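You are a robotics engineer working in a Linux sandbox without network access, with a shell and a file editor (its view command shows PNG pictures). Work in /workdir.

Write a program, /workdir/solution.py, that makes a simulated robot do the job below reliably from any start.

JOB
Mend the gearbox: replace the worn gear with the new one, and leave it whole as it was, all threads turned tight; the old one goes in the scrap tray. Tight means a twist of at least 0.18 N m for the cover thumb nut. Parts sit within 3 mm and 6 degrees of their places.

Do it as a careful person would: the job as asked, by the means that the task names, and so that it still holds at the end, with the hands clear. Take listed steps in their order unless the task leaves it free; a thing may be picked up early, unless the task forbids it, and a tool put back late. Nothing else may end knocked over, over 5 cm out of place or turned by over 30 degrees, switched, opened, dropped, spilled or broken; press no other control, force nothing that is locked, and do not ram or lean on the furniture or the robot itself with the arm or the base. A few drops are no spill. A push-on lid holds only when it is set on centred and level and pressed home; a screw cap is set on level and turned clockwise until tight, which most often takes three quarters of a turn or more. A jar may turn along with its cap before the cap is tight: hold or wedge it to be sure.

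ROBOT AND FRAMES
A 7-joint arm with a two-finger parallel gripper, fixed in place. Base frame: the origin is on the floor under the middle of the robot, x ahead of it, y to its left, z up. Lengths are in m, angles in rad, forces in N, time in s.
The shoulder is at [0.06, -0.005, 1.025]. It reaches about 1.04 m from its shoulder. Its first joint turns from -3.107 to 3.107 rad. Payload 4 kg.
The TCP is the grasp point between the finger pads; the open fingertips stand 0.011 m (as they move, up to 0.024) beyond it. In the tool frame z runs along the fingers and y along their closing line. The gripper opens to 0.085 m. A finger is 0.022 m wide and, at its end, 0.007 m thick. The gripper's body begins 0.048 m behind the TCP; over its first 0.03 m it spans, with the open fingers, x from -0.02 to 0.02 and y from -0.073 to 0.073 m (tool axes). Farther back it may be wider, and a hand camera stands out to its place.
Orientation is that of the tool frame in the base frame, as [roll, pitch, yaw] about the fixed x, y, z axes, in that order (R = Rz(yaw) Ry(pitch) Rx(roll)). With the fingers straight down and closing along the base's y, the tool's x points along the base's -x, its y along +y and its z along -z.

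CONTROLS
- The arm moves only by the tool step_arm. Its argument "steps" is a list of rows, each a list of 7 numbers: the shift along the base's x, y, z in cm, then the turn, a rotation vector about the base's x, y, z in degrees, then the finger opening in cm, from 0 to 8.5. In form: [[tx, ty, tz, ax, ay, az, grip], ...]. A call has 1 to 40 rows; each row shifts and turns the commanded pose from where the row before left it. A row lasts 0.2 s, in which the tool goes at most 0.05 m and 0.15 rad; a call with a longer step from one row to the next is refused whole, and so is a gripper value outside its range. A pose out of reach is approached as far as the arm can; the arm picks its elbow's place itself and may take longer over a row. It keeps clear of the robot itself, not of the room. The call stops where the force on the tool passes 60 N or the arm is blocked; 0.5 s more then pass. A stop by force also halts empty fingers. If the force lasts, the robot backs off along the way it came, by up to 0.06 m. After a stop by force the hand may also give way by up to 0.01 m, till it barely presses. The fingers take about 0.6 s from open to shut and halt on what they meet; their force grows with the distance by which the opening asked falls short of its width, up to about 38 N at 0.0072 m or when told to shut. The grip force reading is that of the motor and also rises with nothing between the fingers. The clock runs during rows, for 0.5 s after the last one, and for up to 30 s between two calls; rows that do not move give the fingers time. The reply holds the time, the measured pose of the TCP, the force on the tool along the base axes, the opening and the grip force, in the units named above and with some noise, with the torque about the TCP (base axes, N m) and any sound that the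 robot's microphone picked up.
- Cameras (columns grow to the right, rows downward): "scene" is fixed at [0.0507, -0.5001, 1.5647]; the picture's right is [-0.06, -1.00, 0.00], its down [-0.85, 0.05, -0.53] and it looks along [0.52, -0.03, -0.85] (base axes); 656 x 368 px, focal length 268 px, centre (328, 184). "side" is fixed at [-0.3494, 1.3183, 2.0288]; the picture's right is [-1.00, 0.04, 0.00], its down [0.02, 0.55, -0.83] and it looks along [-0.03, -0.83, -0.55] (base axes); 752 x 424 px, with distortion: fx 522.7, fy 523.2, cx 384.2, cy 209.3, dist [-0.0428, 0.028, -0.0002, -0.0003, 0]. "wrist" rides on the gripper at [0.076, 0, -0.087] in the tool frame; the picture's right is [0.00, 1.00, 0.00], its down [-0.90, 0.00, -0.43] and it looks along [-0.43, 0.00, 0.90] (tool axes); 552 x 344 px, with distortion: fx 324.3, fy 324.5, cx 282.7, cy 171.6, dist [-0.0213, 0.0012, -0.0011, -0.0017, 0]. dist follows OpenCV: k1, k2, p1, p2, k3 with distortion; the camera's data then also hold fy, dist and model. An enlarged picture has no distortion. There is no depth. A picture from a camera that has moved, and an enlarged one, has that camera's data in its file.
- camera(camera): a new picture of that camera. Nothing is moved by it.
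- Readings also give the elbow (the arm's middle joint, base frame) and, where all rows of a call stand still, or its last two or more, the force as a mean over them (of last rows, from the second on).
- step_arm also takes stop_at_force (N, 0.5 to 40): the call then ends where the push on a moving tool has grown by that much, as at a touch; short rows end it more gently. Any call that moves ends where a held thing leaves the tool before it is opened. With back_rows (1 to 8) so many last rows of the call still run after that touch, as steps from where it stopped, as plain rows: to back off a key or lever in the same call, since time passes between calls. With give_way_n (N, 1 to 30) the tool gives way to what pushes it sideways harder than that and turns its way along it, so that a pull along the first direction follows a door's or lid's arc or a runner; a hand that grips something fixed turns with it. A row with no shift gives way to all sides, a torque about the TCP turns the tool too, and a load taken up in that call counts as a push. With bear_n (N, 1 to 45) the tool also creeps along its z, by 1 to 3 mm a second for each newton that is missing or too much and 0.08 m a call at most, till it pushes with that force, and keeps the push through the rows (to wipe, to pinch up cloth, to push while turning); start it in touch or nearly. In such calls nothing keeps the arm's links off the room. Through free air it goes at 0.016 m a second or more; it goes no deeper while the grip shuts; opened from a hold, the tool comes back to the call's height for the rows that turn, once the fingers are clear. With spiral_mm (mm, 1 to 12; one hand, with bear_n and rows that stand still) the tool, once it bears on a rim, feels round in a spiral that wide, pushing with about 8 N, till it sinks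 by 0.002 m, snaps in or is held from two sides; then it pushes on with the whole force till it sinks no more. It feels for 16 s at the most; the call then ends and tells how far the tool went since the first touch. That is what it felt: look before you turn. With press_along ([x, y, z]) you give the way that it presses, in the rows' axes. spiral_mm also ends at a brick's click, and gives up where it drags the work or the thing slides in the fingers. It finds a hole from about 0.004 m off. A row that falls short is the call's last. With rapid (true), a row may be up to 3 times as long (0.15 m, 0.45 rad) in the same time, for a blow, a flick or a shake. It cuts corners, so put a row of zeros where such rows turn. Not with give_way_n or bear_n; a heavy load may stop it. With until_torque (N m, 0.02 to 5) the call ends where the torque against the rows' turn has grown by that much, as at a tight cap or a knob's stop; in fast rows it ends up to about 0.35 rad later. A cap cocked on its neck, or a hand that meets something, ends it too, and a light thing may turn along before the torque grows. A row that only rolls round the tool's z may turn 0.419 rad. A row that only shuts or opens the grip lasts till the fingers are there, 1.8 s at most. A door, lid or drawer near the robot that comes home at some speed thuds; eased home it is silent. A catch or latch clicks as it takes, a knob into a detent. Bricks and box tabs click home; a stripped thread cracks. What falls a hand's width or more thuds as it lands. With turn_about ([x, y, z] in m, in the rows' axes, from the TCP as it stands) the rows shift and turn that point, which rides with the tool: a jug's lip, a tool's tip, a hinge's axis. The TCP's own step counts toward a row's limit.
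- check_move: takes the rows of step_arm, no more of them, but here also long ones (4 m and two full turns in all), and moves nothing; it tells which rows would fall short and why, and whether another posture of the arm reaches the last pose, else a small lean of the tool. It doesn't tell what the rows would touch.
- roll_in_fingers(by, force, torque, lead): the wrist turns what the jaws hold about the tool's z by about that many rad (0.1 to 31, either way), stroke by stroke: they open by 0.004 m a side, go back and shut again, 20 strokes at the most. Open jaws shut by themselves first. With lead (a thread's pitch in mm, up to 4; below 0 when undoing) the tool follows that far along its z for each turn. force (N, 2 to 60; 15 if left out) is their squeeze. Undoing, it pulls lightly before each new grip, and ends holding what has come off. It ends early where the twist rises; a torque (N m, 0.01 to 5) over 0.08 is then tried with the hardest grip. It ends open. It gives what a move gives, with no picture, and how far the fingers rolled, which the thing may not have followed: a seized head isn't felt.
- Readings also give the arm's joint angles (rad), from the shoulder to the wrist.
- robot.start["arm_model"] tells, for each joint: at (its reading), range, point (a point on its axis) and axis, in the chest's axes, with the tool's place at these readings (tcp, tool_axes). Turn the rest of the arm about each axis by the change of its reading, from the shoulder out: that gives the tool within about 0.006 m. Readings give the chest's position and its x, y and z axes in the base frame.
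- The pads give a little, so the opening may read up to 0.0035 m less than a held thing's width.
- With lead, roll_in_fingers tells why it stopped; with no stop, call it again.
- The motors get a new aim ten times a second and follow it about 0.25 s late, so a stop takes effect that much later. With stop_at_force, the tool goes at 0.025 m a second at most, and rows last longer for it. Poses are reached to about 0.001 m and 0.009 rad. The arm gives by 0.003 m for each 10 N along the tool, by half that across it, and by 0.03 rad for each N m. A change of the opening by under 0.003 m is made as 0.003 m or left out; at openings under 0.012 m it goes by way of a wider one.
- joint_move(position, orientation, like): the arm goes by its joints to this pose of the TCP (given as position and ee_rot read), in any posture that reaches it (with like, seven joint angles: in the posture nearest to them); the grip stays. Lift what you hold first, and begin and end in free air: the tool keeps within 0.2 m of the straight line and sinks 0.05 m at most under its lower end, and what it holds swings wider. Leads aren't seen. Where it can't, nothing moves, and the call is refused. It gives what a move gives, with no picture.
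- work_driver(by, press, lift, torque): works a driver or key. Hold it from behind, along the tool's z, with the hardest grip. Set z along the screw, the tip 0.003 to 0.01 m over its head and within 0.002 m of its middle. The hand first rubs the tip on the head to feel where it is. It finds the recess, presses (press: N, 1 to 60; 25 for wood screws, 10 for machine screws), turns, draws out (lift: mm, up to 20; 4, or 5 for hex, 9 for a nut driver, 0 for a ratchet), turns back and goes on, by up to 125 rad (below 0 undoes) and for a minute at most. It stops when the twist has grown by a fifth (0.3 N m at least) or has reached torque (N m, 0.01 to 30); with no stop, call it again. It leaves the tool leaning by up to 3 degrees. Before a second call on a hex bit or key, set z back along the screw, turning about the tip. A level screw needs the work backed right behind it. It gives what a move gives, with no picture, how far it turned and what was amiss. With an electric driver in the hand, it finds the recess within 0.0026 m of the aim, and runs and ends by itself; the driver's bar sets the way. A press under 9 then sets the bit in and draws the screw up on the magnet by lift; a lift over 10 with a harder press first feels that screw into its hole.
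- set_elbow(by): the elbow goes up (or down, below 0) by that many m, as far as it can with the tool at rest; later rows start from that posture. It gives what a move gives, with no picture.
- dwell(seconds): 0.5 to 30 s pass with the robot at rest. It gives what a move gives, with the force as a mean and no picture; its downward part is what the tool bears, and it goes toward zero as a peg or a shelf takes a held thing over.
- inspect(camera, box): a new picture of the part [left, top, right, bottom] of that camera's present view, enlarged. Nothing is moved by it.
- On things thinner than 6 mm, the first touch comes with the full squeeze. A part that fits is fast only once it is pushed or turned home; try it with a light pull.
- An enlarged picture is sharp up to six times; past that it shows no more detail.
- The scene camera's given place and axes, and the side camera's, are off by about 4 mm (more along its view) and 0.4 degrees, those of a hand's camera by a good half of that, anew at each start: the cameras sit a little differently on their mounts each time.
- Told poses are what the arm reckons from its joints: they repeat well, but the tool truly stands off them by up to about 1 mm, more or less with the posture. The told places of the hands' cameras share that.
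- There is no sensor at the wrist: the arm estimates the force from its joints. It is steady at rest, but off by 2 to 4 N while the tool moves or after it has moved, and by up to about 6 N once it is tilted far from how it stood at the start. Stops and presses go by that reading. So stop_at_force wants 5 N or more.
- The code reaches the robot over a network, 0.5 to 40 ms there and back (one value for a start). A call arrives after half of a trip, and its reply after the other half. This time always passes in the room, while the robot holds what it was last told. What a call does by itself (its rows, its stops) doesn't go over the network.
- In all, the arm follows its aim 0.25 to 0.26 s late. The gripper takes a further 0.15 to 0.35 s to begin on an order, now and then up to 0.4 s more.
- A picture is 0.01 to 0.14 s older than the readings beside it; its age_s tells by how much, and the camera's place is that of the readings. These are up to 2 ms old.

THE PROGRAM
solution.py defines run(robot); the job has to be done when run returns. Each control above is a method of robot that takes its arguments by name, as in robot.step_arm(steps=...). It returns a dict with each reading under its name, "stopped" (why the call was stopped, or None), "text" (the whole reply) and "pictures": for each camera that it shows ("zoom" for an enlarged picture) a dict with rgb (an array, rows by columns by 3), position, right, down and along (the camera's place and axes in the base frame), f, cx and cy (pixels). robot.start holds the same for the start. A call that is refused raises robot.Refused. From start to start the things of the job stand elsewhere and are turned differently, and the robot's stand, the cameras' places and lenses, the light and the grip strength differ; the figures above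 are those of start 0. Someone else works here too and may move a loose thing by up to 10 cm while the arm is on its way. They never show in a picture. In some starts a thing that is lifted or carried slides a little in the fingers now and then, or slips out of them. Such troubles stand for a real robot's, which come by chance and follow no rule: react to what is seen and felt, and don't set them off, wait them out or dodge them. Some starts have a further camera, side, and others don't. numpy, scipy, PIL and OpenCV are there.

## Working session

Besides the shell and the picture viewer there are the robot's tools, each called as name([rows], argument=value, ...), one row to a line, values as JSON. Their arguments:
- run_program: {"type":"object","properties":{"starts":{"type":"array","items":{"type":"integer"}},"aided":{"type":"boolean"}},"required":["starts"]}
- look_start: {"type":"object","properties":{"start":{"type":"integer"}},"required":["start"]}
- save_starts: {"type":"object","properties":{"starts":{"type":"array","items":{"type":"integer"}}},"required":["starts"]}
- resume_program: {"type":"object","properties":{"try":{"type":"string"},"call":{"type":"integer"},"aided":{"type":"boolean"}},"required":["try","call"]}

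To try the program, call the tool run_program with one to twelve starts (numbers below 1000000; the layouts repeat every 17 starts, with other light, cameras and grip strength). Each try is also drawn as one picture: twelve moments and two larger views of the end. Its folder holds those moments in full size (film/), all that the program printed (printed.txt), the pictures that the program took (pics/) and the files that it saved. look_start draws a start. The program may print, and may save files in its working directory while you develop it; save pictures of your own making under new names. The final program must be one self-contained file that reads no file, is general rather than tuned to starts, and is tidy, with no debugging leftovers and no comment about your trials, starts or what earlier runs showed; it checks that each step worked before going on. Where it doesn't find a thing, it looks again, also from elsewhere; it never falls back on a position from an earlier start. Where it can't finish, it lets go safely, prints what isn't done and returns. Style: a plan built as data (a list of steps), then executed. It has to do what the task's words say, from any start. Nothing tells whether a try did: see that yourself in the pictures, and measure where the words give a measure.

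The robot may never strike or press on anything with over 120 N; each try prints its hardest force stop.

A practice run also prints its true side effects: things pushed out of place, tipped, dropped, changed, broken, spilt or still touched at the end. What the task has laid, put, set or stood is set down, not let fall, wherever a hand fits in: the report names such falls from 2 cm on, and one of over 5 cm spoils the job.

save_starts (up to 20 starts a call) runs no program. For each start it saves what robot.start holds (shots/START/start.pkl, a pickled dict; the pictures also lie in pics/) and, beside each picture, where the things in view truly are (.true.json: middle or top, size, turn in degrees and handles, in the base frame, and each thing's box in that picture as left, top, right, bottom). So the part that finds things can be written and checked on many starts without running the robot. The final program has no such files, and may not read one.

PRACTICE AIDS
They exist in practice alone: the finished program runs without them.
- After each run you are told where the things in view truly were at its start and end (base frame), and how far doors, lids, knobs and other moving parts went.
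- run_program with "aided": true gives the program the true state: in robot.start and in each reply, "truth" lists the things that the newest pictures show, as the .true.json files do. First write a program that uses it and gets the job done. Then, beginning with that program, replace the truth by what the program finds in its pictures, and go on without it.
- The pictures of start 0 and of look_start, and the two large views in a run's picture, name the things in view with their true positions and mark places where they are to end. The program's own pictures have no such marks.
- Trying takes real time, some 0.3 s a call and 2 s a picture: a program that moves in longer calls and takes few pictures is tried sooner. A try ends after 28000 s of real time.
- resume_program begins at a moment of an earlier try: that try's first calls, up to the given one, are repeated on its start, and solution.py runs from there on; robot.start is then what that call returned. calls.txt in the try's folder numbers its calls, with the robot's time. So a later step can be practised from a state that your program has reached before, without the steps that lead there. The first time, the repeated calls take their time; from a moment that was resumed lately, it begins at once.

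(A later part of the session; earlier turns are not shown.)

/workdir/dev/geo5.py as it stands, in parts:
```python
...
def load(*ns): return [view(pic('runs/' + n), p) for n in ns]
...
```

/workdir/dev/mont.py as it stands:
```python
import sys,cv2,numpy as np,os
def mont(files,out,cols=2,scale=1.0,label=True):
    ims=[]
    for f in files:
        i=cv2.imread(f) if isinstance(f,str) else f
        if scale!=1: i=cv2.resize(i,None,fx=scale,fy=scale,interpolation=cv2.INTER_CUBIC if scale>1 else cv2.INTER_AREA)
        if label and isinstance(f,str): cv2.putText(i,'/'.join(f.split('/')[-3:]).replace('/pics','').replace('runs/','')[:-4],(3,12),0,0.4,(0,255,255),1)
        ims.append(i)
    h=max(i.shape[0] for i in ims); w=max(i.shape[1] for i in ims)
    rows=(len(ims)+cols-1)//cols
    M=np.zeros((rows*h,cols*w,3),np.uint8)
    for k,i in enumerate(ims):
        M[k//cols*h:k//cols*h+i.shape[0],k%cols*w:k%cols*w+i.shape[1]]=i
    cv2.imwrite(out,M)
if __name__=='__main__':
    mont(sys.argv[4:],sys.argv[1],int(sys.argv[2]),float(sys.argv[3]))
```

```bash
cd /workdir; cat src/f_world.py; cat dev/lib.py; cat dev/t_survey.py
```

```text
# ---------------------------------------------------------------- what stands where

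CELL = 5.0
FOUND = 0.45                                # the match from which a thing counts as seen


class World:
    """The things' poses and the free room on the table, as the cameras show them."""

    def __init__(self, robot, arm):
        self.robot, self.arm = robot, arm
        self.things = make_things()
        self.churn = self.things['churn']
        self.held, self.in_hand = None, None
        self.lenses = robot.start['pictures']
        self.mount = inv(arm.tool) @ camera_of(self.lenses['wrist'])
        self.mount_error = np.eye(4)
        self.crank_turn = 0.0
        self.cells, self.bare, self.foreign = None, None, None

    # -- bookkeeping

    @property
    def table(self):
        return self.churn.pose[2, 3]

    def standing(self, *but):
        return [thing for thing in self.things.values()
                if thing.pose is not None and thing is not self.held and thing not in but]

    def bodies(self, *but):
        """The (shape, pose) of every known thing but these."""
        bodies = [(thing.shape, thing.pose) for thing in self.standing(*but)]
        if self.held and self.held not in but:
            bodies.append((self.held.shape, self.arm.tool @ self.in_hand))
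        return bodies

    def home(self, part):
        turn = self.crank_turn if part.name in ('pinion', 'crank') else 0
        return self.churn.pose @ upright(part.seat, turn)

    def on_churn(self, thing):
        middle = apply(inv(self.churn.pose) @ thing.pose, thing.middle)
        return thing is self.churn or (norm(middle[:2]) < LID_RADIUS + 10 and middle[2] > LID_HEIGHT)

    def on_pin(self, part):
        off = inv(self.home(part)) @ part.pose
        return norm(off[:2, 3]) < 4.5 and -4 < off[2, 3] < part.tip and tilt_of(off) < 6 + part.slop

    def seated(self, part):
        return self.on_pin(part) and part.pose[2, 3] - self.home(part)[2, 3] < 3

    def landmarks(self):
        """The churn and those parts on it that cannot shift."""
        fixed = [self.things[name] for name in ('cover', 'left nut', 'front nut')]
        return [self.churn] + [part for part in fixed if part is not self.held and self.seated(part)]

    def move_churn(self, motion):
        for thing in [thing for thing in self.standing() if self.on_churn(thing)]:
            thing.pose = motion @ thing.pose

    # -- pictures

    def look(self, points=None, camera='wrist'):
        """A view from where the hand is, enlarged on the points if any are given."""
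        lens = self.lenses[camera]
        whole = View(lens, self.arm.tool @ self.mount @ self.mount_error)
        size, corner = whole.size, np.zeros(2)
        if points is not None:
            pixels = np.clip(whole.project(points), 0, whole.size)
            size = whole.size * np.clip(((np.ptp(pixels, axis=0) + 16) * 1.15 / whole.size).max(), 0.17, 1)
            corner = np.clip((pixels.min(0) + pixels.max(0) - size) / 2, 0, whole.size - size)
        reply = self.robot.inspect(camera=camera, box=[int(edge) for edge in (*corner, *(corner + size))])
        picture = reply['pictures']['zoom']
        if camera != 'wrist':
            return View(picture, camera_of(picture))
        return View(picture, camera_of(picture) @ self.mount_error, [(fingers(round(self.arm.opening)), self.arm.tool)])

    def look_at(self, thing, place, margin=5.0):
        return self.look(apply(place, thing.corners)[:, None].repeat(3, 1).reshape(-1, 3)
                         + np.tile(margin * np.array([heading(0), heading(120), heading(240)]), (len(thing.corners), 1)))

    # -- fitting known things

    def fit_churn(self, views, scope=3.0):
        """Follow the churn where it has slid a little. True if it was seen."""
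        marks = self.landmarks()
        motion, match = fit(views, [(thing.shape, thing.pose) for thing in marks], self.churn.pose,
                            (scope, scope, 0, 0, 0, 0), (scope, scope, 0.3, 0.01, 0.01, 0.5), self.bodies(*marks), 1.5)
        if match > FOUND:
            self.move_churn(motion)
        return match > FOUND

    def fit_thing(self, views, thing, guess, scope=5.0, rise=0.0, turn=12.0, spread=3.0):
        """The pose near a guess in which a resting thing fits the views, and the match."""
        level = abs(guess[2, 2]) > 0.95
        turn = min(turn, thing.period / 2, 15 if thing.period == 90 else 180) if level else turn
        motion, match = fit(views, [(thing.shape, guess)], pose(apply(guess, thing.holds[0].centre if thing.holds else thing.middle)),
                            (scope, scope, rise, 0, 0, turn), (scope, scope, max(rise, spread / 2), spread, spread, turn + 0.01),
                            self.bodies(thing), max(1.0, scope / 6, thing.radius / 50))
        return motion @ guess, match

    def see(self, thing, **options):
        """Look closely at a thing where it should be, and note its pose. True if it is there."""
        place, match = self.fit_thing([self.look_at(thing, thing.pose)], thing, thing.pose, **options)
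        if match > FOUND:
            thing.pose = place
        return match > FOUND

    def fit_held(self, view):
        """Note how the held part sits in the fingers, which it may have slid in. True if it was seen."""
        part, tool = self.held, self.arm.tool
        body, frame = [(part.shape, tool @ self.in_hand)], tool @ shift(z=fingertip(self.arm.opening) - 6)
        tight = fit([view], body, frame, (1, 0, 0, 0, 0, 0), (0.7, 0.3, 0.3, 0.3, 0.7, 2 if part.period else 0.01))
        loose = fit([view], body, frame, (5, 0, 6, 0, 12, 0), (4, 0.3, 4, 0.5, 8, 2 if part.period else 0.01))
        motion, match = loose if loose[1] > tight[1] + 0.04 else tight
        if match > FOUND:
            self.in_hand = inv(tool) @ motion @ tool @ self.in_hand
        return match > FOUND

    def fit_pinion(self, views):
        """Note how the pinion leans and is turned on its pin. True if it was seen."""
        pinion = self.things['pinion']
        guess = upright(self.home(pinion)[:3, 3], yaw_of(pinion.pose))
        motion, match = fit(views, [(pinion.shape, guess)], guess, (0, 0, 0, 2.4, 2.4, 15), (0.4, 0.4, 0.5, 2, 2, 15),
                            self.bodies(pinion), 0.7)
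        if match > FOUND - 0.1:
            pinion.pose = motion @ guess
        return match > FOUND - 0.1

    # -- finding things

    def find_lid(self, view):
        """The churn's pose but for its turn, or None."""
        lid, found = self.churn.shape[:1], []
        for middle in blue_discs(view):
            guess = pose(middle - LID_HEIGHT * UP)
            motion, match = fit([view], [(lid, guess)], pose(middle), (12, 12, 12, 0, 0, 0),
                                (30, 30, 30, 0.01, 0.01, 0.01), step=4)
            if 300 < norm(middle - self.arm.shoulder) < 1000 and len(edges(view, lid, motion @ guess)[0]) > 20:
                found.append((match, motion @ guess))
        match, place = max(found, key=lambda pair: pair[0], default=(0, None))
        return place if match > 0.62 else None

    def find_churn(self, view):
        """Find the churn, with all that is on it, anywhere in a view. True if it was seen."""
        lid = self.find_lid(view)
        if lid is None:
            return False
        self.move_churn(pose(lid[:3, 3] - self.churn.pose[:3, 3]))
        marks, results = self.landmarks(), []
        for turn in range(0, 360, 20):
            turned = about(lid[:3, 3], turn * UP)
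            motion, match = fit([view], [(thing.shape, turned @ thing.pose) for thing in marks], lid,
                                (2, 2, 0, 0, 0, 10), (3, 3, 3, 0.01, 0.01, 20), step=2)
            results.append((match, motion @ turned))
        self.move_churn(max(results, key=lambda pair: pair[0])[1])
        return self.fit_churn([view])

    def calibrate(self, views, pads):
        """Find how the camera truly sits on the hand, from views of the churn all round and one of the finger pads."""
        faces, tool = pad_faces(self.arm.opening), self.arm.tool
        pads.hand = ()
        motion, _ = fit([pads], [(faces, tool)], tool, (6, 6, 6, 0, 0, 0), (3, 3, 3, 0.01, 0.01, 0.01))
        error = inv(pads.camera) @ inv(motion) @ pads.camera
        told = [(view, view.camera) for view in (pads, *views)]

        def mounted(x):
            for view, camera in told:
                view.camera = camera @ pose(x[:3], x[3:6])

        def slid(x):
            return self.churn.pose @ upright(x[6:9], x[9]) @ inv(self.churn.pose)

        def sightings(x):
            mounted(x)
            return [(pads, faces, tool, ())] + [(view, thing.shape, slid(x) @ thing.pose, self.bodies(thing))
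                                                for view in views for thing in marks]

        start = np.r_[error[:3, 3], np.zeros(7)]
        mounted(start)
        marks = self.landmarks()
        self.move_churn(fit(views, [(thing.shape, thing.pose) for thing in marks], self.churn.pose, (7, 7, 7, 0, 0, 0),
                            (7, 7, 7, 0.01, 0.01, 2), self.bodies(*marks), 1.5)[0])
        x, match = refine(sightings, start, (3, 3, 3, 0.25, 0.25, 0.25, 3, 3, 3, 1))
        if match < FOUND:
            raise Trouble('the gearbox does not look as it should')
        mounted(x)
        self.mount_error = self.mount_error @ pose(x[:3], x[3:6])
        self.move_churn(slid(x))

    def find_crank(self, views):
        """Note which way the crank points."""
        crank, results = self.things['crank'], []
        for turn in range(0, 360, 20):
            guess = self.churn.pose @ upright(crank.seat, turn) @ pose(turn=(0, -3, 0))
            results.append(self.fit_thing(views, crank, guess, scope=2.0, turn=10))
        crank.pose, match = max(results, key=lambda pair: pair[1])
        if match < FOUND:
            raise Trouble('the crank is not to be seen')
        self.crank_turn = yaw_of(inv(self.churn.pose) @ crank.pose)
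        self.things['pinion'].pose = self.home(self.things['pinion'])

    def rests_of(self, thing):
        """The turns in which a thing may be found."""
        yaws = np.arange(0, 360, min(15, 400 / thing.radius))
        turns = [spin(yaw) for yaw in yaws if yaw <= thing.period] if thing.period >= 90 else [spin(0)]
        for rest in thing.rests:
            turns += [spin(yaw) @ pose(turn=rest) for yaw in (yaws[:1] if rest == ON_HEAD else yaws)]
        return turns

    def search(self, view, thing):
        """Search a view for a thing on the table or the churn, and look closely at what may be it. True if found."""
        step = max(2.5, thing.radius / 18)
        level = grid(np.arange(-450, 450, step), np.arange(-450, 450, step), [0.0])
        spots = [level + (*view.camera[:2, 3], self.table + 1)]
        if thing.holds:
            lid = level[np.linalg.norm(level, axis=1) < LID_RADIUS + 5] + self.churn.pose[:3, 3]
            covered = self.things['cover'] in self.landmarks() or thing.name == 'cover'
            spots += [lid + height * UP for height in (LID_HEIGHT, 122, COVER_HEIGHT if covered else 131)]
        others, found = self.standing(thing, self.churn), []
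        for place in sweep(view, thing, self.rests_of(thing), np.vstack(spots), step):
            middle = apply(place, thing.middle)
            if not any(norm(apply(other.pose, other.middle) - middle) < 0.6 * min(other.radius, thing.radius)
                       and bool(other.holds) == bool(thing.holds) for other in others):
                place, match = self.fit_thing([view], thing, place, scope=step)
                found.append((match * (0.6 + 0.4 * likeness(view, thing, place)), place))
        for _, place in sorted(found, key=lambda pair: -pair[0])[:3]:
            close, middle = self.look_at(thing, place, 10), apply(place, thing.middle)
            floor = (*middle[:2], apply(place, thing.corners)[:, 2].min())
            spots = floor + grid(np.arange(-7, 7.1, 1.4), np.arange(-7, 7.1, 1.4), [0.0])
            guesses = [place] + [guess for turns in by_tilt(self.rests_of(thing))
                                 for guess in sweep(close, thing, turns, spots, 1.4)[:1]]
            place, match = max((self.fit_thing([close], thing, guess, scope=2.0, rise=4.0, spread=6.0)
                                for guess in guesses), key=lambda pair: pair[1])
            if match > FOUND + 0.05 and likeness(close, thing, place) > 0.15:
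                thing.pose = place
                return True
        return False

    # -- room on the table

    def map_table(self, views):
        """Note which cells around the churn show bare table, and which show something unknown."""
        across = np.arange(-560, 561, CELL)
        self.cells = grid(across, across, [0.0]) + self.churn.pose[:3, 3]
        tones, clear, masked = [], [], np.zeros(len(self.cells), bool)
        for view in views:
            pixels = view.project(self.cells)
            behind = view.shows(pixels) & view.hidden(self.cells, self.bodies(), 2)
            masked |= behind & ~view.hidden(self.cells, (), 2)
            clear.append(view.shows(pixels) & ~behind)
            tones.append(view.tones(pixels.reshape(len(across), -1, 2)).reshape(-1, 3))
        hues, clear = hue_of(np.array(tones)), np.array(clear)
        near = np.linalg.norm(self.cells - self.churn.pose[:3, 3], axis=1) < 170
        wood = np.median(hues[clear & near], axis=0)
        bare = (clear & ((hues @ wood) > 0.45 * wood @ wood) & (np.linalg.norm(hues - wood, axis=2) < 0.4)).any(0)
        kernel = np.ones((3, 3), np.uint8)
        bare = (bare | (masked & ~clear.any(0))).reshape(len(across), -1).astype(np.uint8)
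        self.bare = cv2.morphologyEx(cv2.morphologyEx(bare, cv2.MORPH_OPEN, kernel), cv2.MORPH_CLOSE, kernel, iterations=2)
        border = (cv2.dilate(self.bare, kernel) > self.bare).ravel() & clear.any(0)
        outward = heading(bearing(self.churn.pose[:3, 3] - self.arm.shoulder))
        border &= (self.cells - self.churn.pose[:3, 3]) @ outward > 110
        self.foreign = (self.cells[border][::2, None] + np.arange(10, 260, 30)[:, None] * UP).reshape(-1, 3)

    def cell_of(self, points):
        index = np.round((points[..., :2] - self.cells[0, :2]) / CELL).astype(int).clip(0, len(self.bare) - 1)
        return index[..., 0], index[..., 1]

    def room(self, part):
        """For each cell, how far it is from the nearest thing in the way of setting a part down."""
        def distance(free):
            return CELL * cv2.distanceTransform(free, cv2.DIST_L2, 5)

        free = np.ones_like(self.bare)
        for thing in self.standing(part):
            free[self.cell_of(apply(thing.pose, thing.skin))] = 0
        free = cv2.erode(cv2.dilate(cv2.morphologyEx(free, cv2.MORPH_OPEN, np.ones((3, 3), np.uint8)), None), None)
        beside_churn = np.linalg.norm(self.cells - self.churn.pose[:3, 3], axis=1).reshape(free.shape) - LID_RADIUS
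        return np.minimum.reduce([distance(free), distance(self.bare) - 12, beside_churn - 22])

    def obstacles(self):
        return np.vstack([apply(thing.pose, thing.skin) for thing in self.standing()] + [self.foreign])


def by_tilt(turns):
    """The turns in groups that rest on the same side."""
    groups = {}
    for turn in turns:
        groups.setdefault(tuple(turn[2, :3].round(2) + 0.0), []).append(turn)
    return groups.values()


import sys, json, glob, os, pickle, time
sys.path.insert(0, '/workdir/dev')
from mont import mont
def load_src(*names):
    import types
    m = types.ModuleType('src'); sys.modules['src'] = m; g = m.__dict__
    for n in names: exec(compile(open(f'/workdir/src/{n}.py').read(), f'/workdir/src/{n}.py', 'exec'), g)
    return g
import numpy as np, cv2
np.set_printoptions(suppress=True, precision=2, linewidth=160)
def pic(path):
    d = json.load(open(path + '.json')); d['rgb'] = cv2.imread(path + '.png')[..., ::-1].copy(); return d
def told_cam(d):
    T = np.eye(4); T[:3, :3] = np.array([d['right'], d['down'], d['along']]).T
    u, _, vt = np.linalg.svd(T[:3, :3]); T[:3, :3] = u @ vt
    T[:3, 3] = np.array(d['position'])*1000; return T
def told_tool(d):
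    T = np.eye(4); T[:3, :3] = d['rot']; T[:3, 3] = np.array(d['tcp'])*1000; return T
MOUNT = np.eye(4); MOUNT[:3,:3] = np.array([[0,1,0],[-0.9027,0,-0.4303],[-0.4303,0,0.9027]]).T; MOUNT[:3,3] = (75.7,0,-87)
def overlay(G, view, items, k=2, crop=None):
    rgb = np.clip(np.exp(view.tone) - 25, 0, 255).astype(np.uint8)
    im = cv2.resize(rgb[..., ::-1], None, fx=k, fy=k, interpolation=cv2.INTER_CUBIC)
    for shape, place, others in items:
        pts, _ = G['edges'](view, shape, place, others, 3.0)
        for u in (view.project(G['apply'](place, pts)) + 0.5)*k - 0.5:
            cv2.circle(im, (int(round(u[0]*4)), int(round(u[1]*4))), 3, (255, 0, 255), -1, cv2.LINE_AA, 2)
    return im
from lib import *
G = load_src('a_head', 'b_solids', 'c_things', 'd_vision', 'e_arm', 'f_world'); globals().update(G)
class Rob:
    class Refused(Exception): pass
    def __init__(s, n): s.start = pickle.load(open(f'shots/{n}/start.pkl', 'rb'))
def mk(w, f):
    d = pic(f); w.arm.tool = told_tool(d); w.arm.opening = d['opening']*1000
    return View(d, camera_of(d) @ w.mount_error, [(fingers(round(d['opening']*1000)), w.arm.tool)]), d
if __name__ == '__main__':
  ims = []
  for s in (1, 2, 3, 5, 8, 14):
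    r = Rob(s); w = World(r, Arm(r)); t0 = time.time()
    d = r.start['pictures']['scene']
    w.churn.pose = w.find_lid(View(d, camera_of(d)))
    for n, th in w.things.items():
        if th.holds and n != 'new gear': th.pose = w.home(th)
    v, d = mk(w, f'runs/019_start{s}/far')
    ok = w.find_churn(v)
    true = [np.array([*t['centre'][:2], .748])*1000 for t in d['truth'] if 'ice' in t['name']][0]
    print(s, ok, w.churn.pose[:3,3] - true, round(yaw_of(w.churn.pose), 2), round(time.time() - t0, 1))
    vs = [mk(w, f'runs/019_start{s}/near_{y}')[0] for y in (135, 225, 45)]
    pv, _ = mk(w, f'runs/019_start{s}/cap_before')
    w.calibrate(vs, pv)
    print('  ', w.churn.pose[:3,3] - true, round(yaw_of(w.churn.pose), 2), w.mount_error[:3,3], turn_of(w.mount_error), round(time.time() - t0, 1))
    w.find_crank(vs); print('   crank', w.crank_turn, (inv(w.churn.pose) @ w.things['crank'].pose)[:3,3], round(time.time() - t0, 1))
    ims.append(overlay(G, vs[1], [(t.shape, t.pose, w.bodies(t)) for t in w.landmarks() + [w.things['crank']]], 1))
  mont(ims, 'view/a.png', 3)
```

```bash
cd /workdir; sed -i "s/    return g$/    return {k: v for k, v in g.items() if not k.startswith('__')}/" dev/lib.py; time python dev/t_survey.py; cat dev/mont.py; cat dev/base.py
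```

```text
1 True [0.54 1.2  4.02] -134.98 4.4
   [-0.69  1.6   0.4 ] -135.12 [-1.28 -1.27  3.42] [-0.19  0.51  0.12] 5.6
   crank -0.2684908064265913 [ 29.29  34.87 167.09] 8.7
2 True [-2.58 -3.03  1.41] -134.95 3.9
   [-0.96 -1.25  1.39] -134.94 [-1.35  0.67 -0.77] [ 0.21 -0.18 -0.02] 4.9
   crank 0.21659703844047445 [ 28.47  34.66 166.25] 7.7
3 True [ 0.46 -1.93  3.32] -135.04 5.2
   [ 0.31 -1.11  1.15] -135.1 [ 0.1  -0.63  0.98] [-0.17 -0.17 -0.02] 6.8
   crank 0.5435765025097467 [ 28.57  35.09 165.26] 10.3
5 True [ 0.38  4.91 -3.2 ] -134.99 5.5
   [ 0.33  2.69 -0.83] -135.04 [ 0.63 -1.44 -3.46] [-0.3   0.26  0.11] 6.7
   crank -0.22417893179330556 [ 29.26  34.52 166.49] 10.1
8 True [-4.36  3.48  1.02] -134.84 4.2
   [-0.92 -1.03  1.78] -135.03 [ 1.11 -3.19 -2.32] [ 0.36 -0.14 -0.07] 5.6
   crank -0.1871055881240751 [ 28.92  34.12 165.8 ] 8.6
14 True [-0.64  0.32 -2.11] -134.8 5.3
   [ 0.    0.73 -0.21] -134.83 [-2.3   0.21 -2.27] [-0.03  0.38  0.18] 6.5
   crank -0.09301287275624492 [ 28.71  34.8  166.21] 9.5
import sys,cv2,numpy as np,os
def mont(files,out,cols=2,scale=1.0,label=True):
    ims=[]
    for f in files:
        i=cv2.imread(f) if isinstance(f,str) else f
        if scale!=1: i=cv2.resize(i,None,fx=scale,fy=scale,interpolation=cv2.INTER_CUBIC if scale>1 else cv2.INTER_AREA)
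        if label and isinstance(f,str): cv2.putText(i,'/'.join(f.split('/')[-3:]).replace('/pics','').replace('runs/','')[:-4],(3,12),0,0.4,(0,255,255),1)
        ims.append(i)
    h=max(i.shape[0] for i in ims); w=max(i.shape[1] for i in ims)
    rows=(len(ims)+cols-1)//cols
    M=np.zeros((rows*h,cols*w,3),np.uint8)
    for k,i in enumerate(ims):
        M[k//cols*h:k//cols*h+i.shape[0],k%cols*w:k%cols*w+i.shape[1]]=i
    cv2.imwrite(out,M)
if __name__=='__main__':
    mont(sys.argv[4:],sys.argv[1],int(sys.argv[2]),float(sys.argv[3]))
import math, json, pickle
import numpy as np, cv2
from scipy.spatial.transform import Rotation as Rot
R0 = np.diag([-1.0, 1.0, -1.0])
def Rz(a): return Rot.from_euler('z', a, degrees=True).as_matrix()
def tool(yaw, pitch=0.0):
    return Rz(yaw) @ Rot.from_euler('y', pitch, degrees=True).as_matrix() @ R0
class Arm:
    def __init__(s, robot):
        s.r = robot; s.last = robot.start; s.sync(); s.g = min(8.5, s.last['opening']*100)
    def sync(s):
        s.p = np.array(s.last['position']); s.R = Rot.from_euler('xyz', s.last['ee_rot']).as_matrix()
    def rows(s, p=None, R=None, g=None, v=0.04, w=0.14):
        p = s.p if p is None else np.array(p, float); R = s.R if R is None else R
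        if g is not None: s.g = g
        d = p - s.p; rv = Rot.from_matrix(R @ s.R.T).as_rotvec()
        n = max(1, math.ceil(np.linalg.norm(d)/v), math.ceil(np.linalg.norm(rv)/w))
        p0, R0_, out = s.p, s.R, []
        for k in range(1, n + 1):
            t = np.round((p0 + d*k/n - s.p)*100, 2)
            q = np.round(Rot.from_matrix(Rot.from_rotvec(rv*k/n).as_matrix() @ R0_ @ s.R.T).as_rotvec(degrees=True), 1)
            s.p = s.p + t/100; s.R = Rot.from_rotvec(q, degrees=True).as_matrix() @ s.R
            out.append([*map(float, t), *map(float, q), float(s.g)])
        return out
    def go(s, p=None, R=None, g=None, v=0.04, w=0.14, still=0, **kw):
        rows = s.rows(p, R, g, v, w) + [[0,0,0,0,0,0,float(s.g)]]*still
        for i in range(0, len(rows), 40):
            s.last = s.r.step_arm(steps=rows[i:i+40], **kw)
            if s.last['stopped']:
                s.sync(); break
        return s.last
def thing(rep, name):
    t = rep['truth']
    t = t['things'] if isinstance(t, dict) else t
    return [x for x in t if x['name'] == name]
def save(name, pic):
    cv2.imwrite(name + '.png', pic['rgb'][..., ::-1])
    json.dump({k: (v.tolist() if hasattr(v, 'tolist') else v) for k, v in pic.items() if k != 'rgb'}, open(name + '.json', 'w'))
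def proj(pic, P):
    d = np.array(P) - pic['position']
    return np.array([pic['cx'] + pic['f']*(d@pic['right'])/(d@pic['along']), pic['cy'] + pic['f']*(d@pic['down'])/(d@pic['along'])])
def pose(r): return np.array(r['position']), Rot.from_euler('xyz', r['ee_rot']).as_matrix()
def err(a):
    p, R = pose(a.last)
    return np.round((p - a.p)*1000, 2), np.round(Rot.from_matrix(R @ a.R.T).as_rotvec(degrees=True), 2)
CAMP = np.array([0.076, 0, -0.087]); CAMR = np.array([[0,1,0],[-0.9022,0,-0.4312],[-0.4312,0,0.9022]])
def zoom(a, P, half, name=None):
    p, R = pose(a.last)
    q = CAMR @ (R.T @ (np.array(P) - p) - CAMP)
    u, v = 282.7 + 324.3*q[0]/q[2], 171.6 + 324.3*q[1]/q[2]
    h = max(29, 324.3*half/q[2]); w = h*1.6
    box = [int(max(0, u-w)), int(max(0, v-h)), int(min(552, u+w)), int(min(344, v+h))]
    r = a.r.inspect(camera='wrist', box=box)
    pic = dict(r['pictures']['zoom']); pic['tcp'] = p; pic['rot'] = R; pic['opening'] = a.last['opening']
    if 'truth' in r: pic['truth'] = r['truth']
    if name: save(name, pic)
    return r
C0 = np.array([0.45962, -0.47730, 0]); EX, EY = Rz(-135)[:, 0], Rz(-135)[:, 1]
def L(x, y, z): return C0 + x*EX + y*EY + [0, 0, z]
def loc(p): d = np.array(p) - C0; return np.round(np.array([d@EX, d@EY, d[2]])*1000, 1)
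def rep(a, t):
    r = a.last
    print(t, loc(r['position']), *err(a), 'F', r['contact_force'], 'T', r['wrist_torque'], 'o', r['opening'], r['finger_force'], 't', r['clock'], (r['stopped'] or '')[:60], [v for k, v in r.items() if 'sound' in k or 'hear' in k or 'micro' in k])
def tr(r, *names):
    for x in r['truth']:
        if any(n in x['name'] for n in names): print('   truth', x['name'], loc(x.get('centre', x.get('top'))), x['yaw'], x.get('tilt'), x.get('foot_top_z'))
def dz(a, d, **kw): return a.go(a.p + [0, 0, d], **kw)
def putdown(a, x, y, z, g, name, *names, R=None):
    a.go([*a.p[:2], 0.975]); a.go(L(x, y, 0.975), R); a.go(L(x, y, z + 0.01), v=0.025); rep(a, 'over')
    a.go(L(x, y, z - 0.006), v=0.002, stop_at_force=5); rep(a, 'touch')
    a.go(g=g, still=2)
    dz(a, 0.04)
    tr(zoom(a, L(x, y, 0.76), 0.045, name), *names)
    a.go([*a.p[:2], 0.975])
def turn(a, deg, rate=20, lead=1.0, quiet=False, **kw):
    n = max(1, math.ceil(abs(deg)/rate)); p0, R0_ = a.p, a.R
    rows = []
    for k in range(1, n+1): rows += a.rows(p0 + [0, 0, deg*k/n/360*lead/1000], Rz(deg*k/n) @ R0_, w=0.41)
    r = a.last = a.r.step_arm(steps=rows, **kw)
    if a.last['stopped']: a.sync()
    if not quiet: print('turn', deg, 'yaw', round(math.degrees(r['ee_rot'][2])+180, 1), 'err', err(a)[1][2], 'z', r['position'][2], 'F', r['contact_force'], 'Tz', r['wrist_torque'][2], 'o', r['opening'], (r['stopped'] or '')[:70], [v for k, v in r.items() if 'sound' in k or 'hear' in k or 'micro' in k])
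np.set_printoptions(suppress=True)

def probe(a, x, y, ztop, zseat, yaw, tag, force=5):
    a.go([*a.p[:2], ztop + 0.003], v=0.01); a.go(L(x, y, ztop + 0.003), tool(yaw), still=1)
    a.go(L(x, y, zseat - 0.004), v=0.002, stop_at_force=force); rep(a, tag)
def spiral(a, x, y, ztop, yaw, tag, bear=8, mm=3):
    a.go([*a.p[:2], ztop + 0.003], v=0.01); a.go(L(x, y, ztop + 0.002), tool(yaw), still=1); rep(a, tag + ' over')
    a.last = a.r.step_arm(steps=[[0, 0, 0, 0, 0, 0, a.g]]*2, bear_n=bear, spiral_mm=mm); a.sync(); rep(a, tag)
    print('     TEXT', a.last['stopped'], '|', a.last['text'][a.last['text'].find(']]'):][:400])
real	0m56.334s
user	0m55.484s
sys	0m0.380s
```

View /workdir/view/a.png

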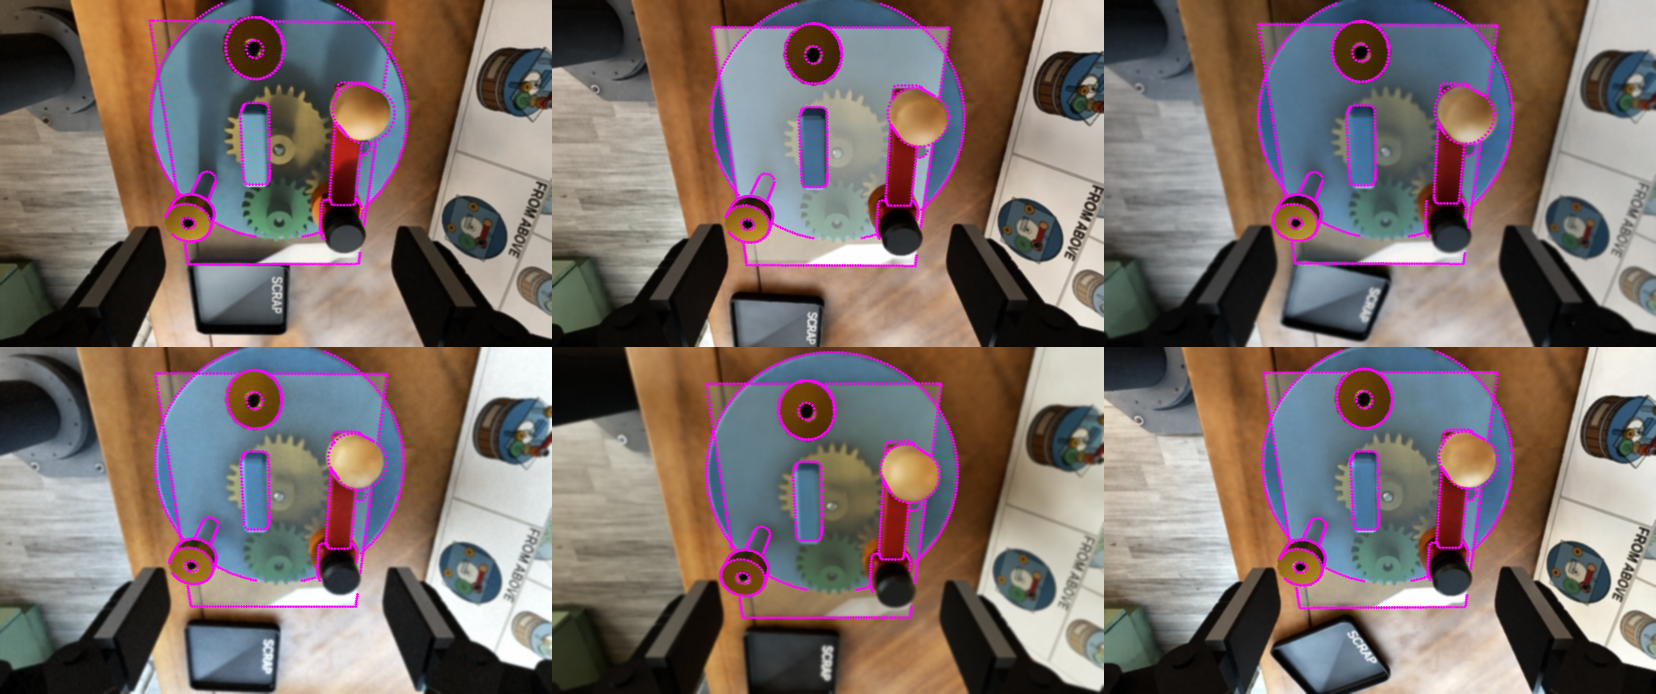

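```bash
cd /workdir; ls runs; ls runs/019_start1; cat runs/019_start1/calls.txt | head -30; python -c "
import pickle
s=pickle.load(open('shots/0/start.pkl','rb'))
for k,v in s.items():
    if k!='pictures': print(k, str(v)[:900])
print({k:list(v) for k,v in s['pictures'].items()})
"; grep -h -o "\[['a-z ]*'\]\|\[\[.*\]\]" runs/0*/printed.txt | sort | uniq -c | sort -rn | head
```

```text
002_start0
003_start0
004_start0
005_start0
006_start0
007_start0
008_start0
009_start0
010_start0
011_start0
012_start0
013_start0
014_start0
015_start0
016_start0
017_start0
018_start0
019_start1
019_start14
019_start2
019_start3
019_start5
019_start8
after.json
after.png
bear12.json
bear12.png
bear25.json
bear25.png
bear40.json
bear40.png
calls.txt
cap_before.json
cap_before.png
far.json
far.png
film
film.png
near_135.json
near_135.png
near_225.json
near_225.png
near_45.json
near_45.png
pics
printed.txt
pull0.json
pull0.png
pull8.json
pull8.png
solution.py
1 1.2 s step_arm
2 4.7 s step_arm
3 8.0 s step_arm
4 8.0 s inspect
5 9.1 s step_arm
6 9.1 s inspect
7 12.2 s step_arm
8 12.3 s inspect
9 15.2 s step_arm
10 18.3 s step_arm
11 18.3 s inspect
12 19.9 s step_arm
13 20.0 s inspect
14 21.3 s step_arm
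15 22.6 s step_arm
16 23.5 s step_arm
17 23.5 s inspect
18 24.2 s step_arm
19 24.9 s step_arm
20 25.6 s step_arm
21 26.4 s step_arm
22 27.1 s step_arm
23 27.8 s step_arm
24 28.5 s step_arm
25 29.2 s step_arm
26 29.2 s inspect
27 32.6 s step_arm
28 34.7 s step_arm
29 34.7 s inspect
30 36.9 s step_arm
stopped None
text clock: 0.0
position: [0.4259, -0.1544, 1.0954]
ee_rot: [-3.141, 0.0, -3.14]
contact_force: [0.0, 0.0, 0.0]
wrist_torque: [-0.01, 0.0, 0.0]
opening: 0.0851
finger_force: 0.0
joint angles: [0.093, 0.218, 0.637, 1.489, -0.129, 1.478, -2.595]
elbow: [0.155, 0.0019, 1.4351]
chest position: [-0.0002, 0.0001, 1.0248]
chest axes: [[1.0, 0.0002, 0.0], [-0.0002, 1.0, 0.0], [0.0, 0.0, 1.0]]
clock 0.0
position [0.4259, -0.1544, 1.0954]
ee_rot [-3.141, 0.0, -3.14]
contact_force [0.0, 0.0, 0.0]
wrist_torque [-0.01, 0.0, 0.0]
opening 0.0851
finger_force 0.0
joint angles [0.093, 0.218, 0.637, 1.489, -0.129, 1.478, -2.595]
elbow [0.155, 0.0019, 1.4351]
chest position [-0.0002, 0.0001, 1.0248]
chest axes [[1.0, 0.0002, 0.0], [-0.0002, 1.0, 0.0], [0.0, 0.0, 1.0]]
arm_model {'at': [0.09268, 0.21817, 0.63757, 1.48789, -0.1295, 1.47864, -2.5953], 'range': [[-3.05433, 3.05433], [-2.19911, 2.19911], [-3.05433, 3.05433], [0.03491, 2.53073], [-3.05433, 3.05433], [-2.04204, 2.04204], [-3.05433, 3.05433]], 'point': [[0.06, 0.0, -0.1284], [0.0605, -0.0054, 0.0], [0.1064, -0.0075, 0.2054], [0.155, 0.0022, 0.41], [0.3356, -0.1001, 0.3899], [0.4259, -0.1546, 0.3801], [0.4259, -0.1545, 0.2126]], 'axis': [[0.0, 0.0, 1.0], [-0.0925, 0.9957, 0.0], [-0.2155, -0.02, -0.9763], [0.5043, 0.8539, -0.1288], [-0.8512, 0.5166, 0.0925], [0.5188, 0.8549, -0.0002], [0.0005, -0.0001, 1.0]], 'slides': [False, False, False, False, False, False, False], 'tcp': [0.4258, -0.1545, 0.0706], 'tool_axes': [[-1.0, -0.0008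, 0.0005], [-0.0008, 1.0, 0.0001], [-0.0005, 0.0001, -1.0]]}
{'scene': ['position', 'right', 'down', 'along', 'f', 'cx', 'cy', 'age_s', 'rgb'], 'wrist': ['position', 'right', 'down', 'along', 'f', 'cx', 'cy', 'fy', 'dist', 'model', 'age_s', 'rgb'], 'side': ['position', 'right', 'down', 'along', 'f', 'cx', 'cy', 'fy', 'dist', 'model', 'age_s', 'rgb']}
      6 ['pop']
      5 ['snap']
      4 [[1.0, 0.0, 0.0], [0.0, 1.0, 0.0], [0.0, 0.0, 1.0]]
      1 [[1.0, 0.0, -0.0001], [0.0, 1.0, 0.0], [0.0001, 0.0, 1.0]]
      1 ['thud']
```

```bash
cd /workdir; grep -l roll_in runs/*/solution.py; for r in 006 007 008 009; do echo "== $r"; cut -c1-260 runs/${r}_start0/printed.txt | grep -v "^ *truth" | head -34; done
```

```text
runs/006_start0/solution.py
runs/018_start0/solution.py
== 006
over [165.1  20.5 784.1] [ 0.31 -0.39 -0.9 ] [-0.06 -0.06  0.07] F [0.5, -1.5, 4.0] T [0.07, 0.12, -0.11] o 0.0208 37.6 t 11.8  []
touch [165.4  20.3 774.4] [0. 0. 0.] [0. 0. 0.] F [0.7, -1.1, 4.2] T [0.11, 0.23, -0.23] o 0.0208 38.0 t 14.2 stopped in row 9: the force on the tool changed by as much a []
over [-1.697e+02 -3.000e-01  7.884e+02] [-0.43 -0.01  0.9 ] [-0.06 -0.19 -0.32] F [2.2, -1.7, 3.6] T [0.29, 0.49, -0.02] o 0.0224 37.9 t 32.2  []
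touch [-170.3   -0.   774.2] [0.17 0.19 2.7 ] [ 0.27 -0.03 -0.44] F [1.9, -0.5, 6.4] T [0.32, 0.32, -0.04] o 0.0221 38.0 t 34.5  []
over [165.5 -39.8 783.7] [-0.26 -0.51 -0.3 ] [0.06 0.06 0.01] F [0.5, -1.2, 5.2] T [0.2, 0.12, -0.09] o 0.0301 37.9 t 50.3  []
touch [165.5 -40.  773.9] [0. 0. 0.] [0. 0. 0.] F [0.6, -0.3, 4.1] T [0.02, 0.16, -0.06] o 0.0301 37.5 t 52.6 stopped in row 9: the force on the tool changed by as much a []
at nut [ 33.7 -55.5 930. ] [-0.09  0.55  0.  ] [-0.23 -0.02 -0.07] F [2.3, -1.9, 0.8] T [0.42, 0.39, -0.34] o 0.0397 0.0 t 59.8  []
clock: 113.0; position: [0.3979, -0.4627, 0.9318]; ee_rot: [3.138, -0.002, 2.135]; contact_force: [-1.0, -2.0, 2.5]; mean force: [-1.02, -2.03, 2.5]; wrist_torque: [0.23, -0.19, -0.25]; opening: 0.0406; finger_force: 0.1;  | 0]]
fingers rolled: -10.001
strokes: 5
clock: 180.6; position: [0.3977, -0.4624, 0.9335]; ee_rot: [-3.133, -0.002, -0.426]; contact_force: [0.1, 0.3, 0.3]; mean force: [0.1, 0.28, 0.19]; wrist_torque: [-0.02, 0.07, -0.19]; opening: 0.0406; finger_force: 0.0;  | 0]]
fingers rolled: -10.001
strokes: 5
clock: 239.0; position: [0.3975, -0.4628, 0.9353]; ee_rot: [-3.123, -0.012, 0.161]; contact_force: [2.1, -2.2, 2.6]; mean force: [2.08, -2.19, 2.59]; wrist_torque: [0.22, 0.35, -0.26]; opening: 0.0406; finger_force: 0.1;  | 0]]
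fingers rolled: -10.001
strokes: 5
clock: 306.7; position: [0.3979, -0.4626, 0.9356]; ee_rot: [-3.133, -0.01, 0.171]; contact_force: [2.7, -0.6, 5.1]; mean force: [2.64, -0.68, 5.05]; wrist_torque: [0.16, 0.48, -0.18]; opening: 0.0403; finger_force: 0.1;  | 0]]
fingers rolled: -6.231
strokes: 8
== 007
turn 5 yaw 95.0 err -0.03 z 0.9296 F [0.1, -1.7, 2.5] Tz -0.23 o 0.0397 q7 -0.426  
turn 5 yaw 99.9 err -0.1 z 0.9298 F [0.3, -1.5, 4.1] Tz -0.28 o 0.0397 q7 -0.351  
turn -5 yaw 95.1 err 0.09 z 0.9302 F [1.1, -1.5, 2.3] Tz -0.28 o 0.0397 q7 -0.424  
turn -5 yaw 89.9 err -0.07 z 0.9299 F [1.0, -1.0, 0.9] Tz -0.3 o 0.0397 q7 -0.504  
turn 30 yaw 120.0 err 0.01 z 0.9297 F [2.7, -0.8, 2.3] Tz -0.11 o 0.0397 q7 -0.178  
turn -30 yaw 89.9 err -0.07 z 0.9298 F [2.7, -1.6, 2.0] Tz -0.21 o 0.0397 q7 -0.504  
turn 2 yaw 92.0 err -0.01 z 0.9299 F [2.4, 1.7, 1.1] Tz -0.33 o 0.0269 q7 -0.473  
turn 2 yaw 93.6 err -0.4 z 0.9299 F [2.3, -0.7, 2.7] Tz -0.33 o 0.0269 q7 -0.449  
turn 2 yaw 95.7 err -0.28 z 0.9299 F [0.2, -1.1, 3.1] Tz -0.32 o 0.0269 q7 -0.415  
turn 2 yaw 97.7 err -0.28 z 0.9299 F [0.3, -2.0, 1.4] Tz -0.18 o 0.0269 q7 -0.386  
turn 2 yaw 100.0 err 0.01 z 0.9299 F [0.1, -0.6, 2.6] Tz -0.24 o 0.0269 q7 -0.349  
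turn 2 yaw 102.0 err 0.02 z 0.9299 F [1.5, -1.9, 3.5] Tz -0.15 o 0.0269 q7 -0.318  
turn 10 yaw 111.9 err -0.13 z 0.9299 F [0.9, 1.3, 3.4] Tz -0.06 o 0.0269 q7 -0.166  
turn 10 yaw 122.0 err 0.02 z 0.9299 F [0.9, -0.8, 3.4] Tz -0.31 o 0.0269 q7 -0.009  
turn 10 yaw 131.7 err -0.3 z 0.93 F [0.7, -1.3, 3.1] Tz -0.05 o 0.0269 q7 0.141  
turn -10 yaw 122.0 err 0.02 z 0.9299 F [1.6, -2.1, 3.7] Tz -0.19 o 0.0269 q7 -0.007  
turn -10 yaw 111.8 err -0.18 z 0.9299 F [1.5, 0.5, 2.8] Tz -0.24 o 0.0269 q7 -0.164  
turn -2 yaw 109.8 err -0.19 z 0.9299 F [2.2, -0.6, 1.3] Tz -0.22 o 0.0269 q7 -0.195  
turn -2 yaw 108.1 err 0.09 z 0.9299 F [1.9, -0.2, 1.8] Tz -0.24 o 0.0269 q7 -0.222  
turn -2 yaw 105.9 err -0.08 z 0.9299 F [-1.1, -1.6, 3.1] Tz -0.17 o 0.0269 q7 -0.257  
turn -2 yaw 104.1 err 0.08 z 0.9299 F [1.2, -0.2, 2.5] Tz -0.15 o 0.0269 q7 -0.283  
turn -2 yaw 101.9 err -0.1 z 0.9299 F [-0.5, -1.6, 2.7] Tz -0.05 o 0.0269 q7 -0.318  
turn -2 yaw 100.3 err 0.3 z 0.9299 F [1.3, -2.4, 3.5] Tz -0.03 o 0.0269 q7 -0.342  
turn -2 yaw 98.0 err 0.01 z 0.9299 F [-1.2, -1.0, 1.1] Tz -0.08 o 0.0269 q7 -0.377  
turn -2 yaw 96.2 err 0.23 z 0.9298 F [1.3, -1.0, 2.0] Tz -0.12 o 0.0269 q7 -0.405  
turn -2 yaw 93.9 err -0.12 z 0.9298 F [1.0, 0.0, 2.8] Tz -0.13 o 0.0269 q7 -0.44  
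turn -2 yaw 92.0 err -0.01 z 0.9298 F [2.5, -1.8, 1.4] Tz -0.06 o 0.0269 q7 -0.469  
turn -2 yaw 90.1 err 0.1 z 0.9298 F [3.2, 0.0, 2.1] Tz -0.04 o 0.0269 q7 -0.497  
turn -2 yaw 88.2 err 0.21 z 0.9298 F [4.5, 1.8, 3.0] Tz 0.03 o 0.0269 q7 -0.527  
turn -2 yaw 86.4 err 0.38 z 0.9298 F [4.6, 0.8, 3.6] Tz 0.1 o 0.0269 q7 -0.555  
turn -2 yaw 84.6 err 0.6 z 0.9298 F [4.5, 0.8, 5.0] Tz 0.01 o 0.0269 q7 -0.583  
clock: 85.0
position: [0.3976, -0.4614, 0.9298]
ee_rot: [-3.135, 0.004, -1.665]
== 008
turn -2 yaw 82.3 err -0.29 z 0.9299 F [5.1, -1.1, 4.0] Tz 0.09 o 0.0269 q7 -0.62  
turn -2 yaw 80.5 err -0.13 z 0.9299 F [4.8, -1.8, 3.2] Tz -0.01 o 0.0269 q7 -0.646  
turn -2 yaw 78.3 err -0.3 z 0.9298 F [3.2, 1.3, 1.5] Tz -0.14 o 0.0269 q7 -0.681  
[-0.06, 0.16, -0.14] []
turn -2 yaw 76.1 err -0.48 z 0.9298 F [2.0, -0.1, 3.6] Tz -0.18 o 0.0269 q7 -0.714  
turn -2 yaw 74.2 err -0.37 z 0.9298 F [4.8, 1.4, 2.6] Tz -0.07 o 0.0262 q7 -0.744  
turn -2 yaw 72.0 err -0.6 z 0.9298 F [5.1, 1.3, 2.7] Tz -0.17 o 0.0262 q7 -0.778  
[-0.02, 0.1, -0.17] []
turn -2 yaw 70.0 err -0.61 z 0.9298 F [6.3, -1.4, 3.0] Tz -0.17 o 0.0259 q7 -0.808  
turn -2 yaw 68.0 err -0.62 z 0.9299 F [3.3, 0.0, 3.0] Tz -0.14 o 0.0259 q7 -0.838  
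turn -2 yaw 65.8 err -0.79 z 0.9299 F [4.5, -0.2, 3.8] Tz -0.27 o 0.0256 q7 -0.874  
[-0.1, 0.2, -0.27] []
turn -2 yaw 64.0 err -0.63 z 0.93 F [4.9, -1.6, 2.7] Tz -0.23 o 0.0253 q7 -0.901  
turn -2 yaw 62.2 err -0.4 z 0.93 F [2.9, -2.7, 2.5] Tz -0.03 o 0.0253 q7 -0.93  
turn -2 yaw 60.6 err -0.01 z 0.93 F [4.2, -1.3, 2.2] Tz 0.08 o 0.025 q7 -0.956  
[-0.01, 0.29, 0.08] []
turn -2 yaw 58.5 err -0.13 z 0.93 F [4.1, -1.1, 0.5] Tz 0.12 o 0.025 q7 -0.988  
turn -2 yaw 56.6 err -0.02 z 0.93 F [4.1, 0.3, 2.3] Tz 0.25 o 0.025 q7 -1.016  
turn -2 yaw 54.4 err -0.2 z 0.93 F [4.8, -2.9, 2.4] Tz 0.32 o 0.025 q7 -1.049  
[0.37, 0.4, 0.32] []
turn -2 yaw 52.9 err 0.32 z 0.93 F [3.2, -3.6, 2.2] Tz 0.24 o 0.0253 q7 -1.075  
turn -2 yaw 50.9 err 0.31 z 0.93 F [3.8, -2.7, 3.5] Tz 0.22 o 0.0253 q7 -1.103  
turn -2 yaw 48.8 err 0.19 z 0.93 F [4.2, -2.5, 4.4] Tz 0.4 o 0.0253 q7 -1.14  
[0.16, 0.2, 0.4] []
turn 0 yaw 47.9 err -0.73 z 0.9298 F [2.0, -0.1, 3.0] Tz -0.17 o 0.0403 q7 -1.152  
== 009
turn 180 yaw 225.4 err 0.44 z 0.9326 F [4.9, 0.2, 3.6] Tz -0.18 o 0.0269 q7 1.162  
turn 180 yaw 225.0 err -0.02 z 0.933 F [2.7, -0.7, 2.8] Tz -0.14 o 0.0269 q7 1.19  
turn 180 yaw 225.0 err -0.02 z 0.9338 F [0.7, -1.3, 4.2] Tz -0.18 o 0.0269 q7 1.232  
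turn 180 yaw 224.9 err -0.08 z 0.9345 F [3.1, 1.1, 4.3] Tz -0.2 o 0.0269 q7 1.276  
turn 180 yaw 224.8 err -0.19 z 0.9351 F [2.7, -0.8, 3.3] Tz -0.11 o 0.0269 q7 1.269  
turn 180 yaw 225.2 err 0.21 z 0.9362 F [3.8, -1.5, 3.0] Tz -0.28 o 0.0269 q7 1.276  
turn 180 yaw 225.3 err 0.32 z 0.9367 F [3.1, -0.3, 2.2] Tz -0.37 o 0.0269 q7 1.276  
turn 180 yaw 225.3 err 0.26 z 0.938 F [3.2, -0.5, 0.8] Tz -0.27 o 0.0269 q7 1.271  
7 lift 0.8 -3.7 [ 0.23 -0.37 -0.5 ]
turn 180 yaw 225.4 err 0.38 z 0.9385 F [2.3, -0.1, 2.8] Tz -0.08 o 0.0269 q7 1.271  
8 lift 2.8 -1.8 [ 0.63 -0.07 -0.5 ]
turn 180 yaw 225.2 err 0.21 z 0.9403 F [3.3, -0.9, 3.1] Tz -0.16 o 0.0269 q7 1.274  
9 lift 3.1 1.1 [-0.47 -0.07  4.  ]
over [ 139.7 -100.2  792.3] [0.09 0.38 3.8 ] [-0.32 -0.29 -0.02] F [0.9, -1.2, 2.7] T [0.18, 0.19, -0.22] o 0.0269 37.7 t 176.6  []
touch [ 140.  -100.1  781.9] [0. 0. 0.] [0. 0. 0.] F [1.4, -1.6, 3.0] T [0.49, 0.34, -0.16] o 0.0269 37.2 t 179.0 stopped in row 9: the force on the tool changed by as much a []
turn 180 yaw 225.2 err 0.21 z 0.9322 F [-1.6, 0.6, 2.1] Tz -0.16 o 0.0269 q7 1.117  
turn 180 yaw 225.1 err 0.09 z 0.9332 F [2.3, 0.5, 2.2] Tz -0.07 o 0.0269 q7 1.105  
turn 180 yaw 225.3 err 0.32 z 0.9344 F [-1.4, 3.3, 1.6] Tz -0.01 o 0.0269 q7 1.107  
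turn 180 yaw 225.4 err 0.38 z 0.9346 F [-1.7, 0.8, 2.0] Tz -0.06 o 0.0269 q7 1.105  
turn 180 yaw 224.8 err -0.2 z 0.9351 F [2.4, -0.6, 3.9] Tz -0.2 o 0.0269 q7 1.119  
turn 180 yaw 225.3 err 0.32 z 0.9362 F [-1.2, 2.4, 1.8] Tz -0.19 o 0.0269 q7 1.107  
turn 180 yaw 224.9 err -0.08 z 0.9368 F [1.9, 0.3, 3.4] Tz -0.1 o 0.0269 q7 1.119  
turn 180 yaw 225.1 err 0.09 z 0.9387 F [-2.5, 2.0, 3.7] Tz -0.13 o 0.0269 q7 1.119  
7 lift 3.7 -0.2 [-0.28 -0.62  0.2 ]
over [-140.2 -130.2  788.5] [0.01 0.28 0.  ] [-0.02  0.29 -0.21] F [2.1, -2.2, 4.6] T [0.15, 0.25, -0.1] o 0.0 30.3 t 272.4  []
touch [-140.2 -129.5  772.8] [ 0.51 -0.22  0.3 ] [-0.04  0.23 -0.21] F [0.9, 1.0, 3.7] T [-0.02, 0.01, 0.0] o 0.0 30.5 t 274.7  []
```

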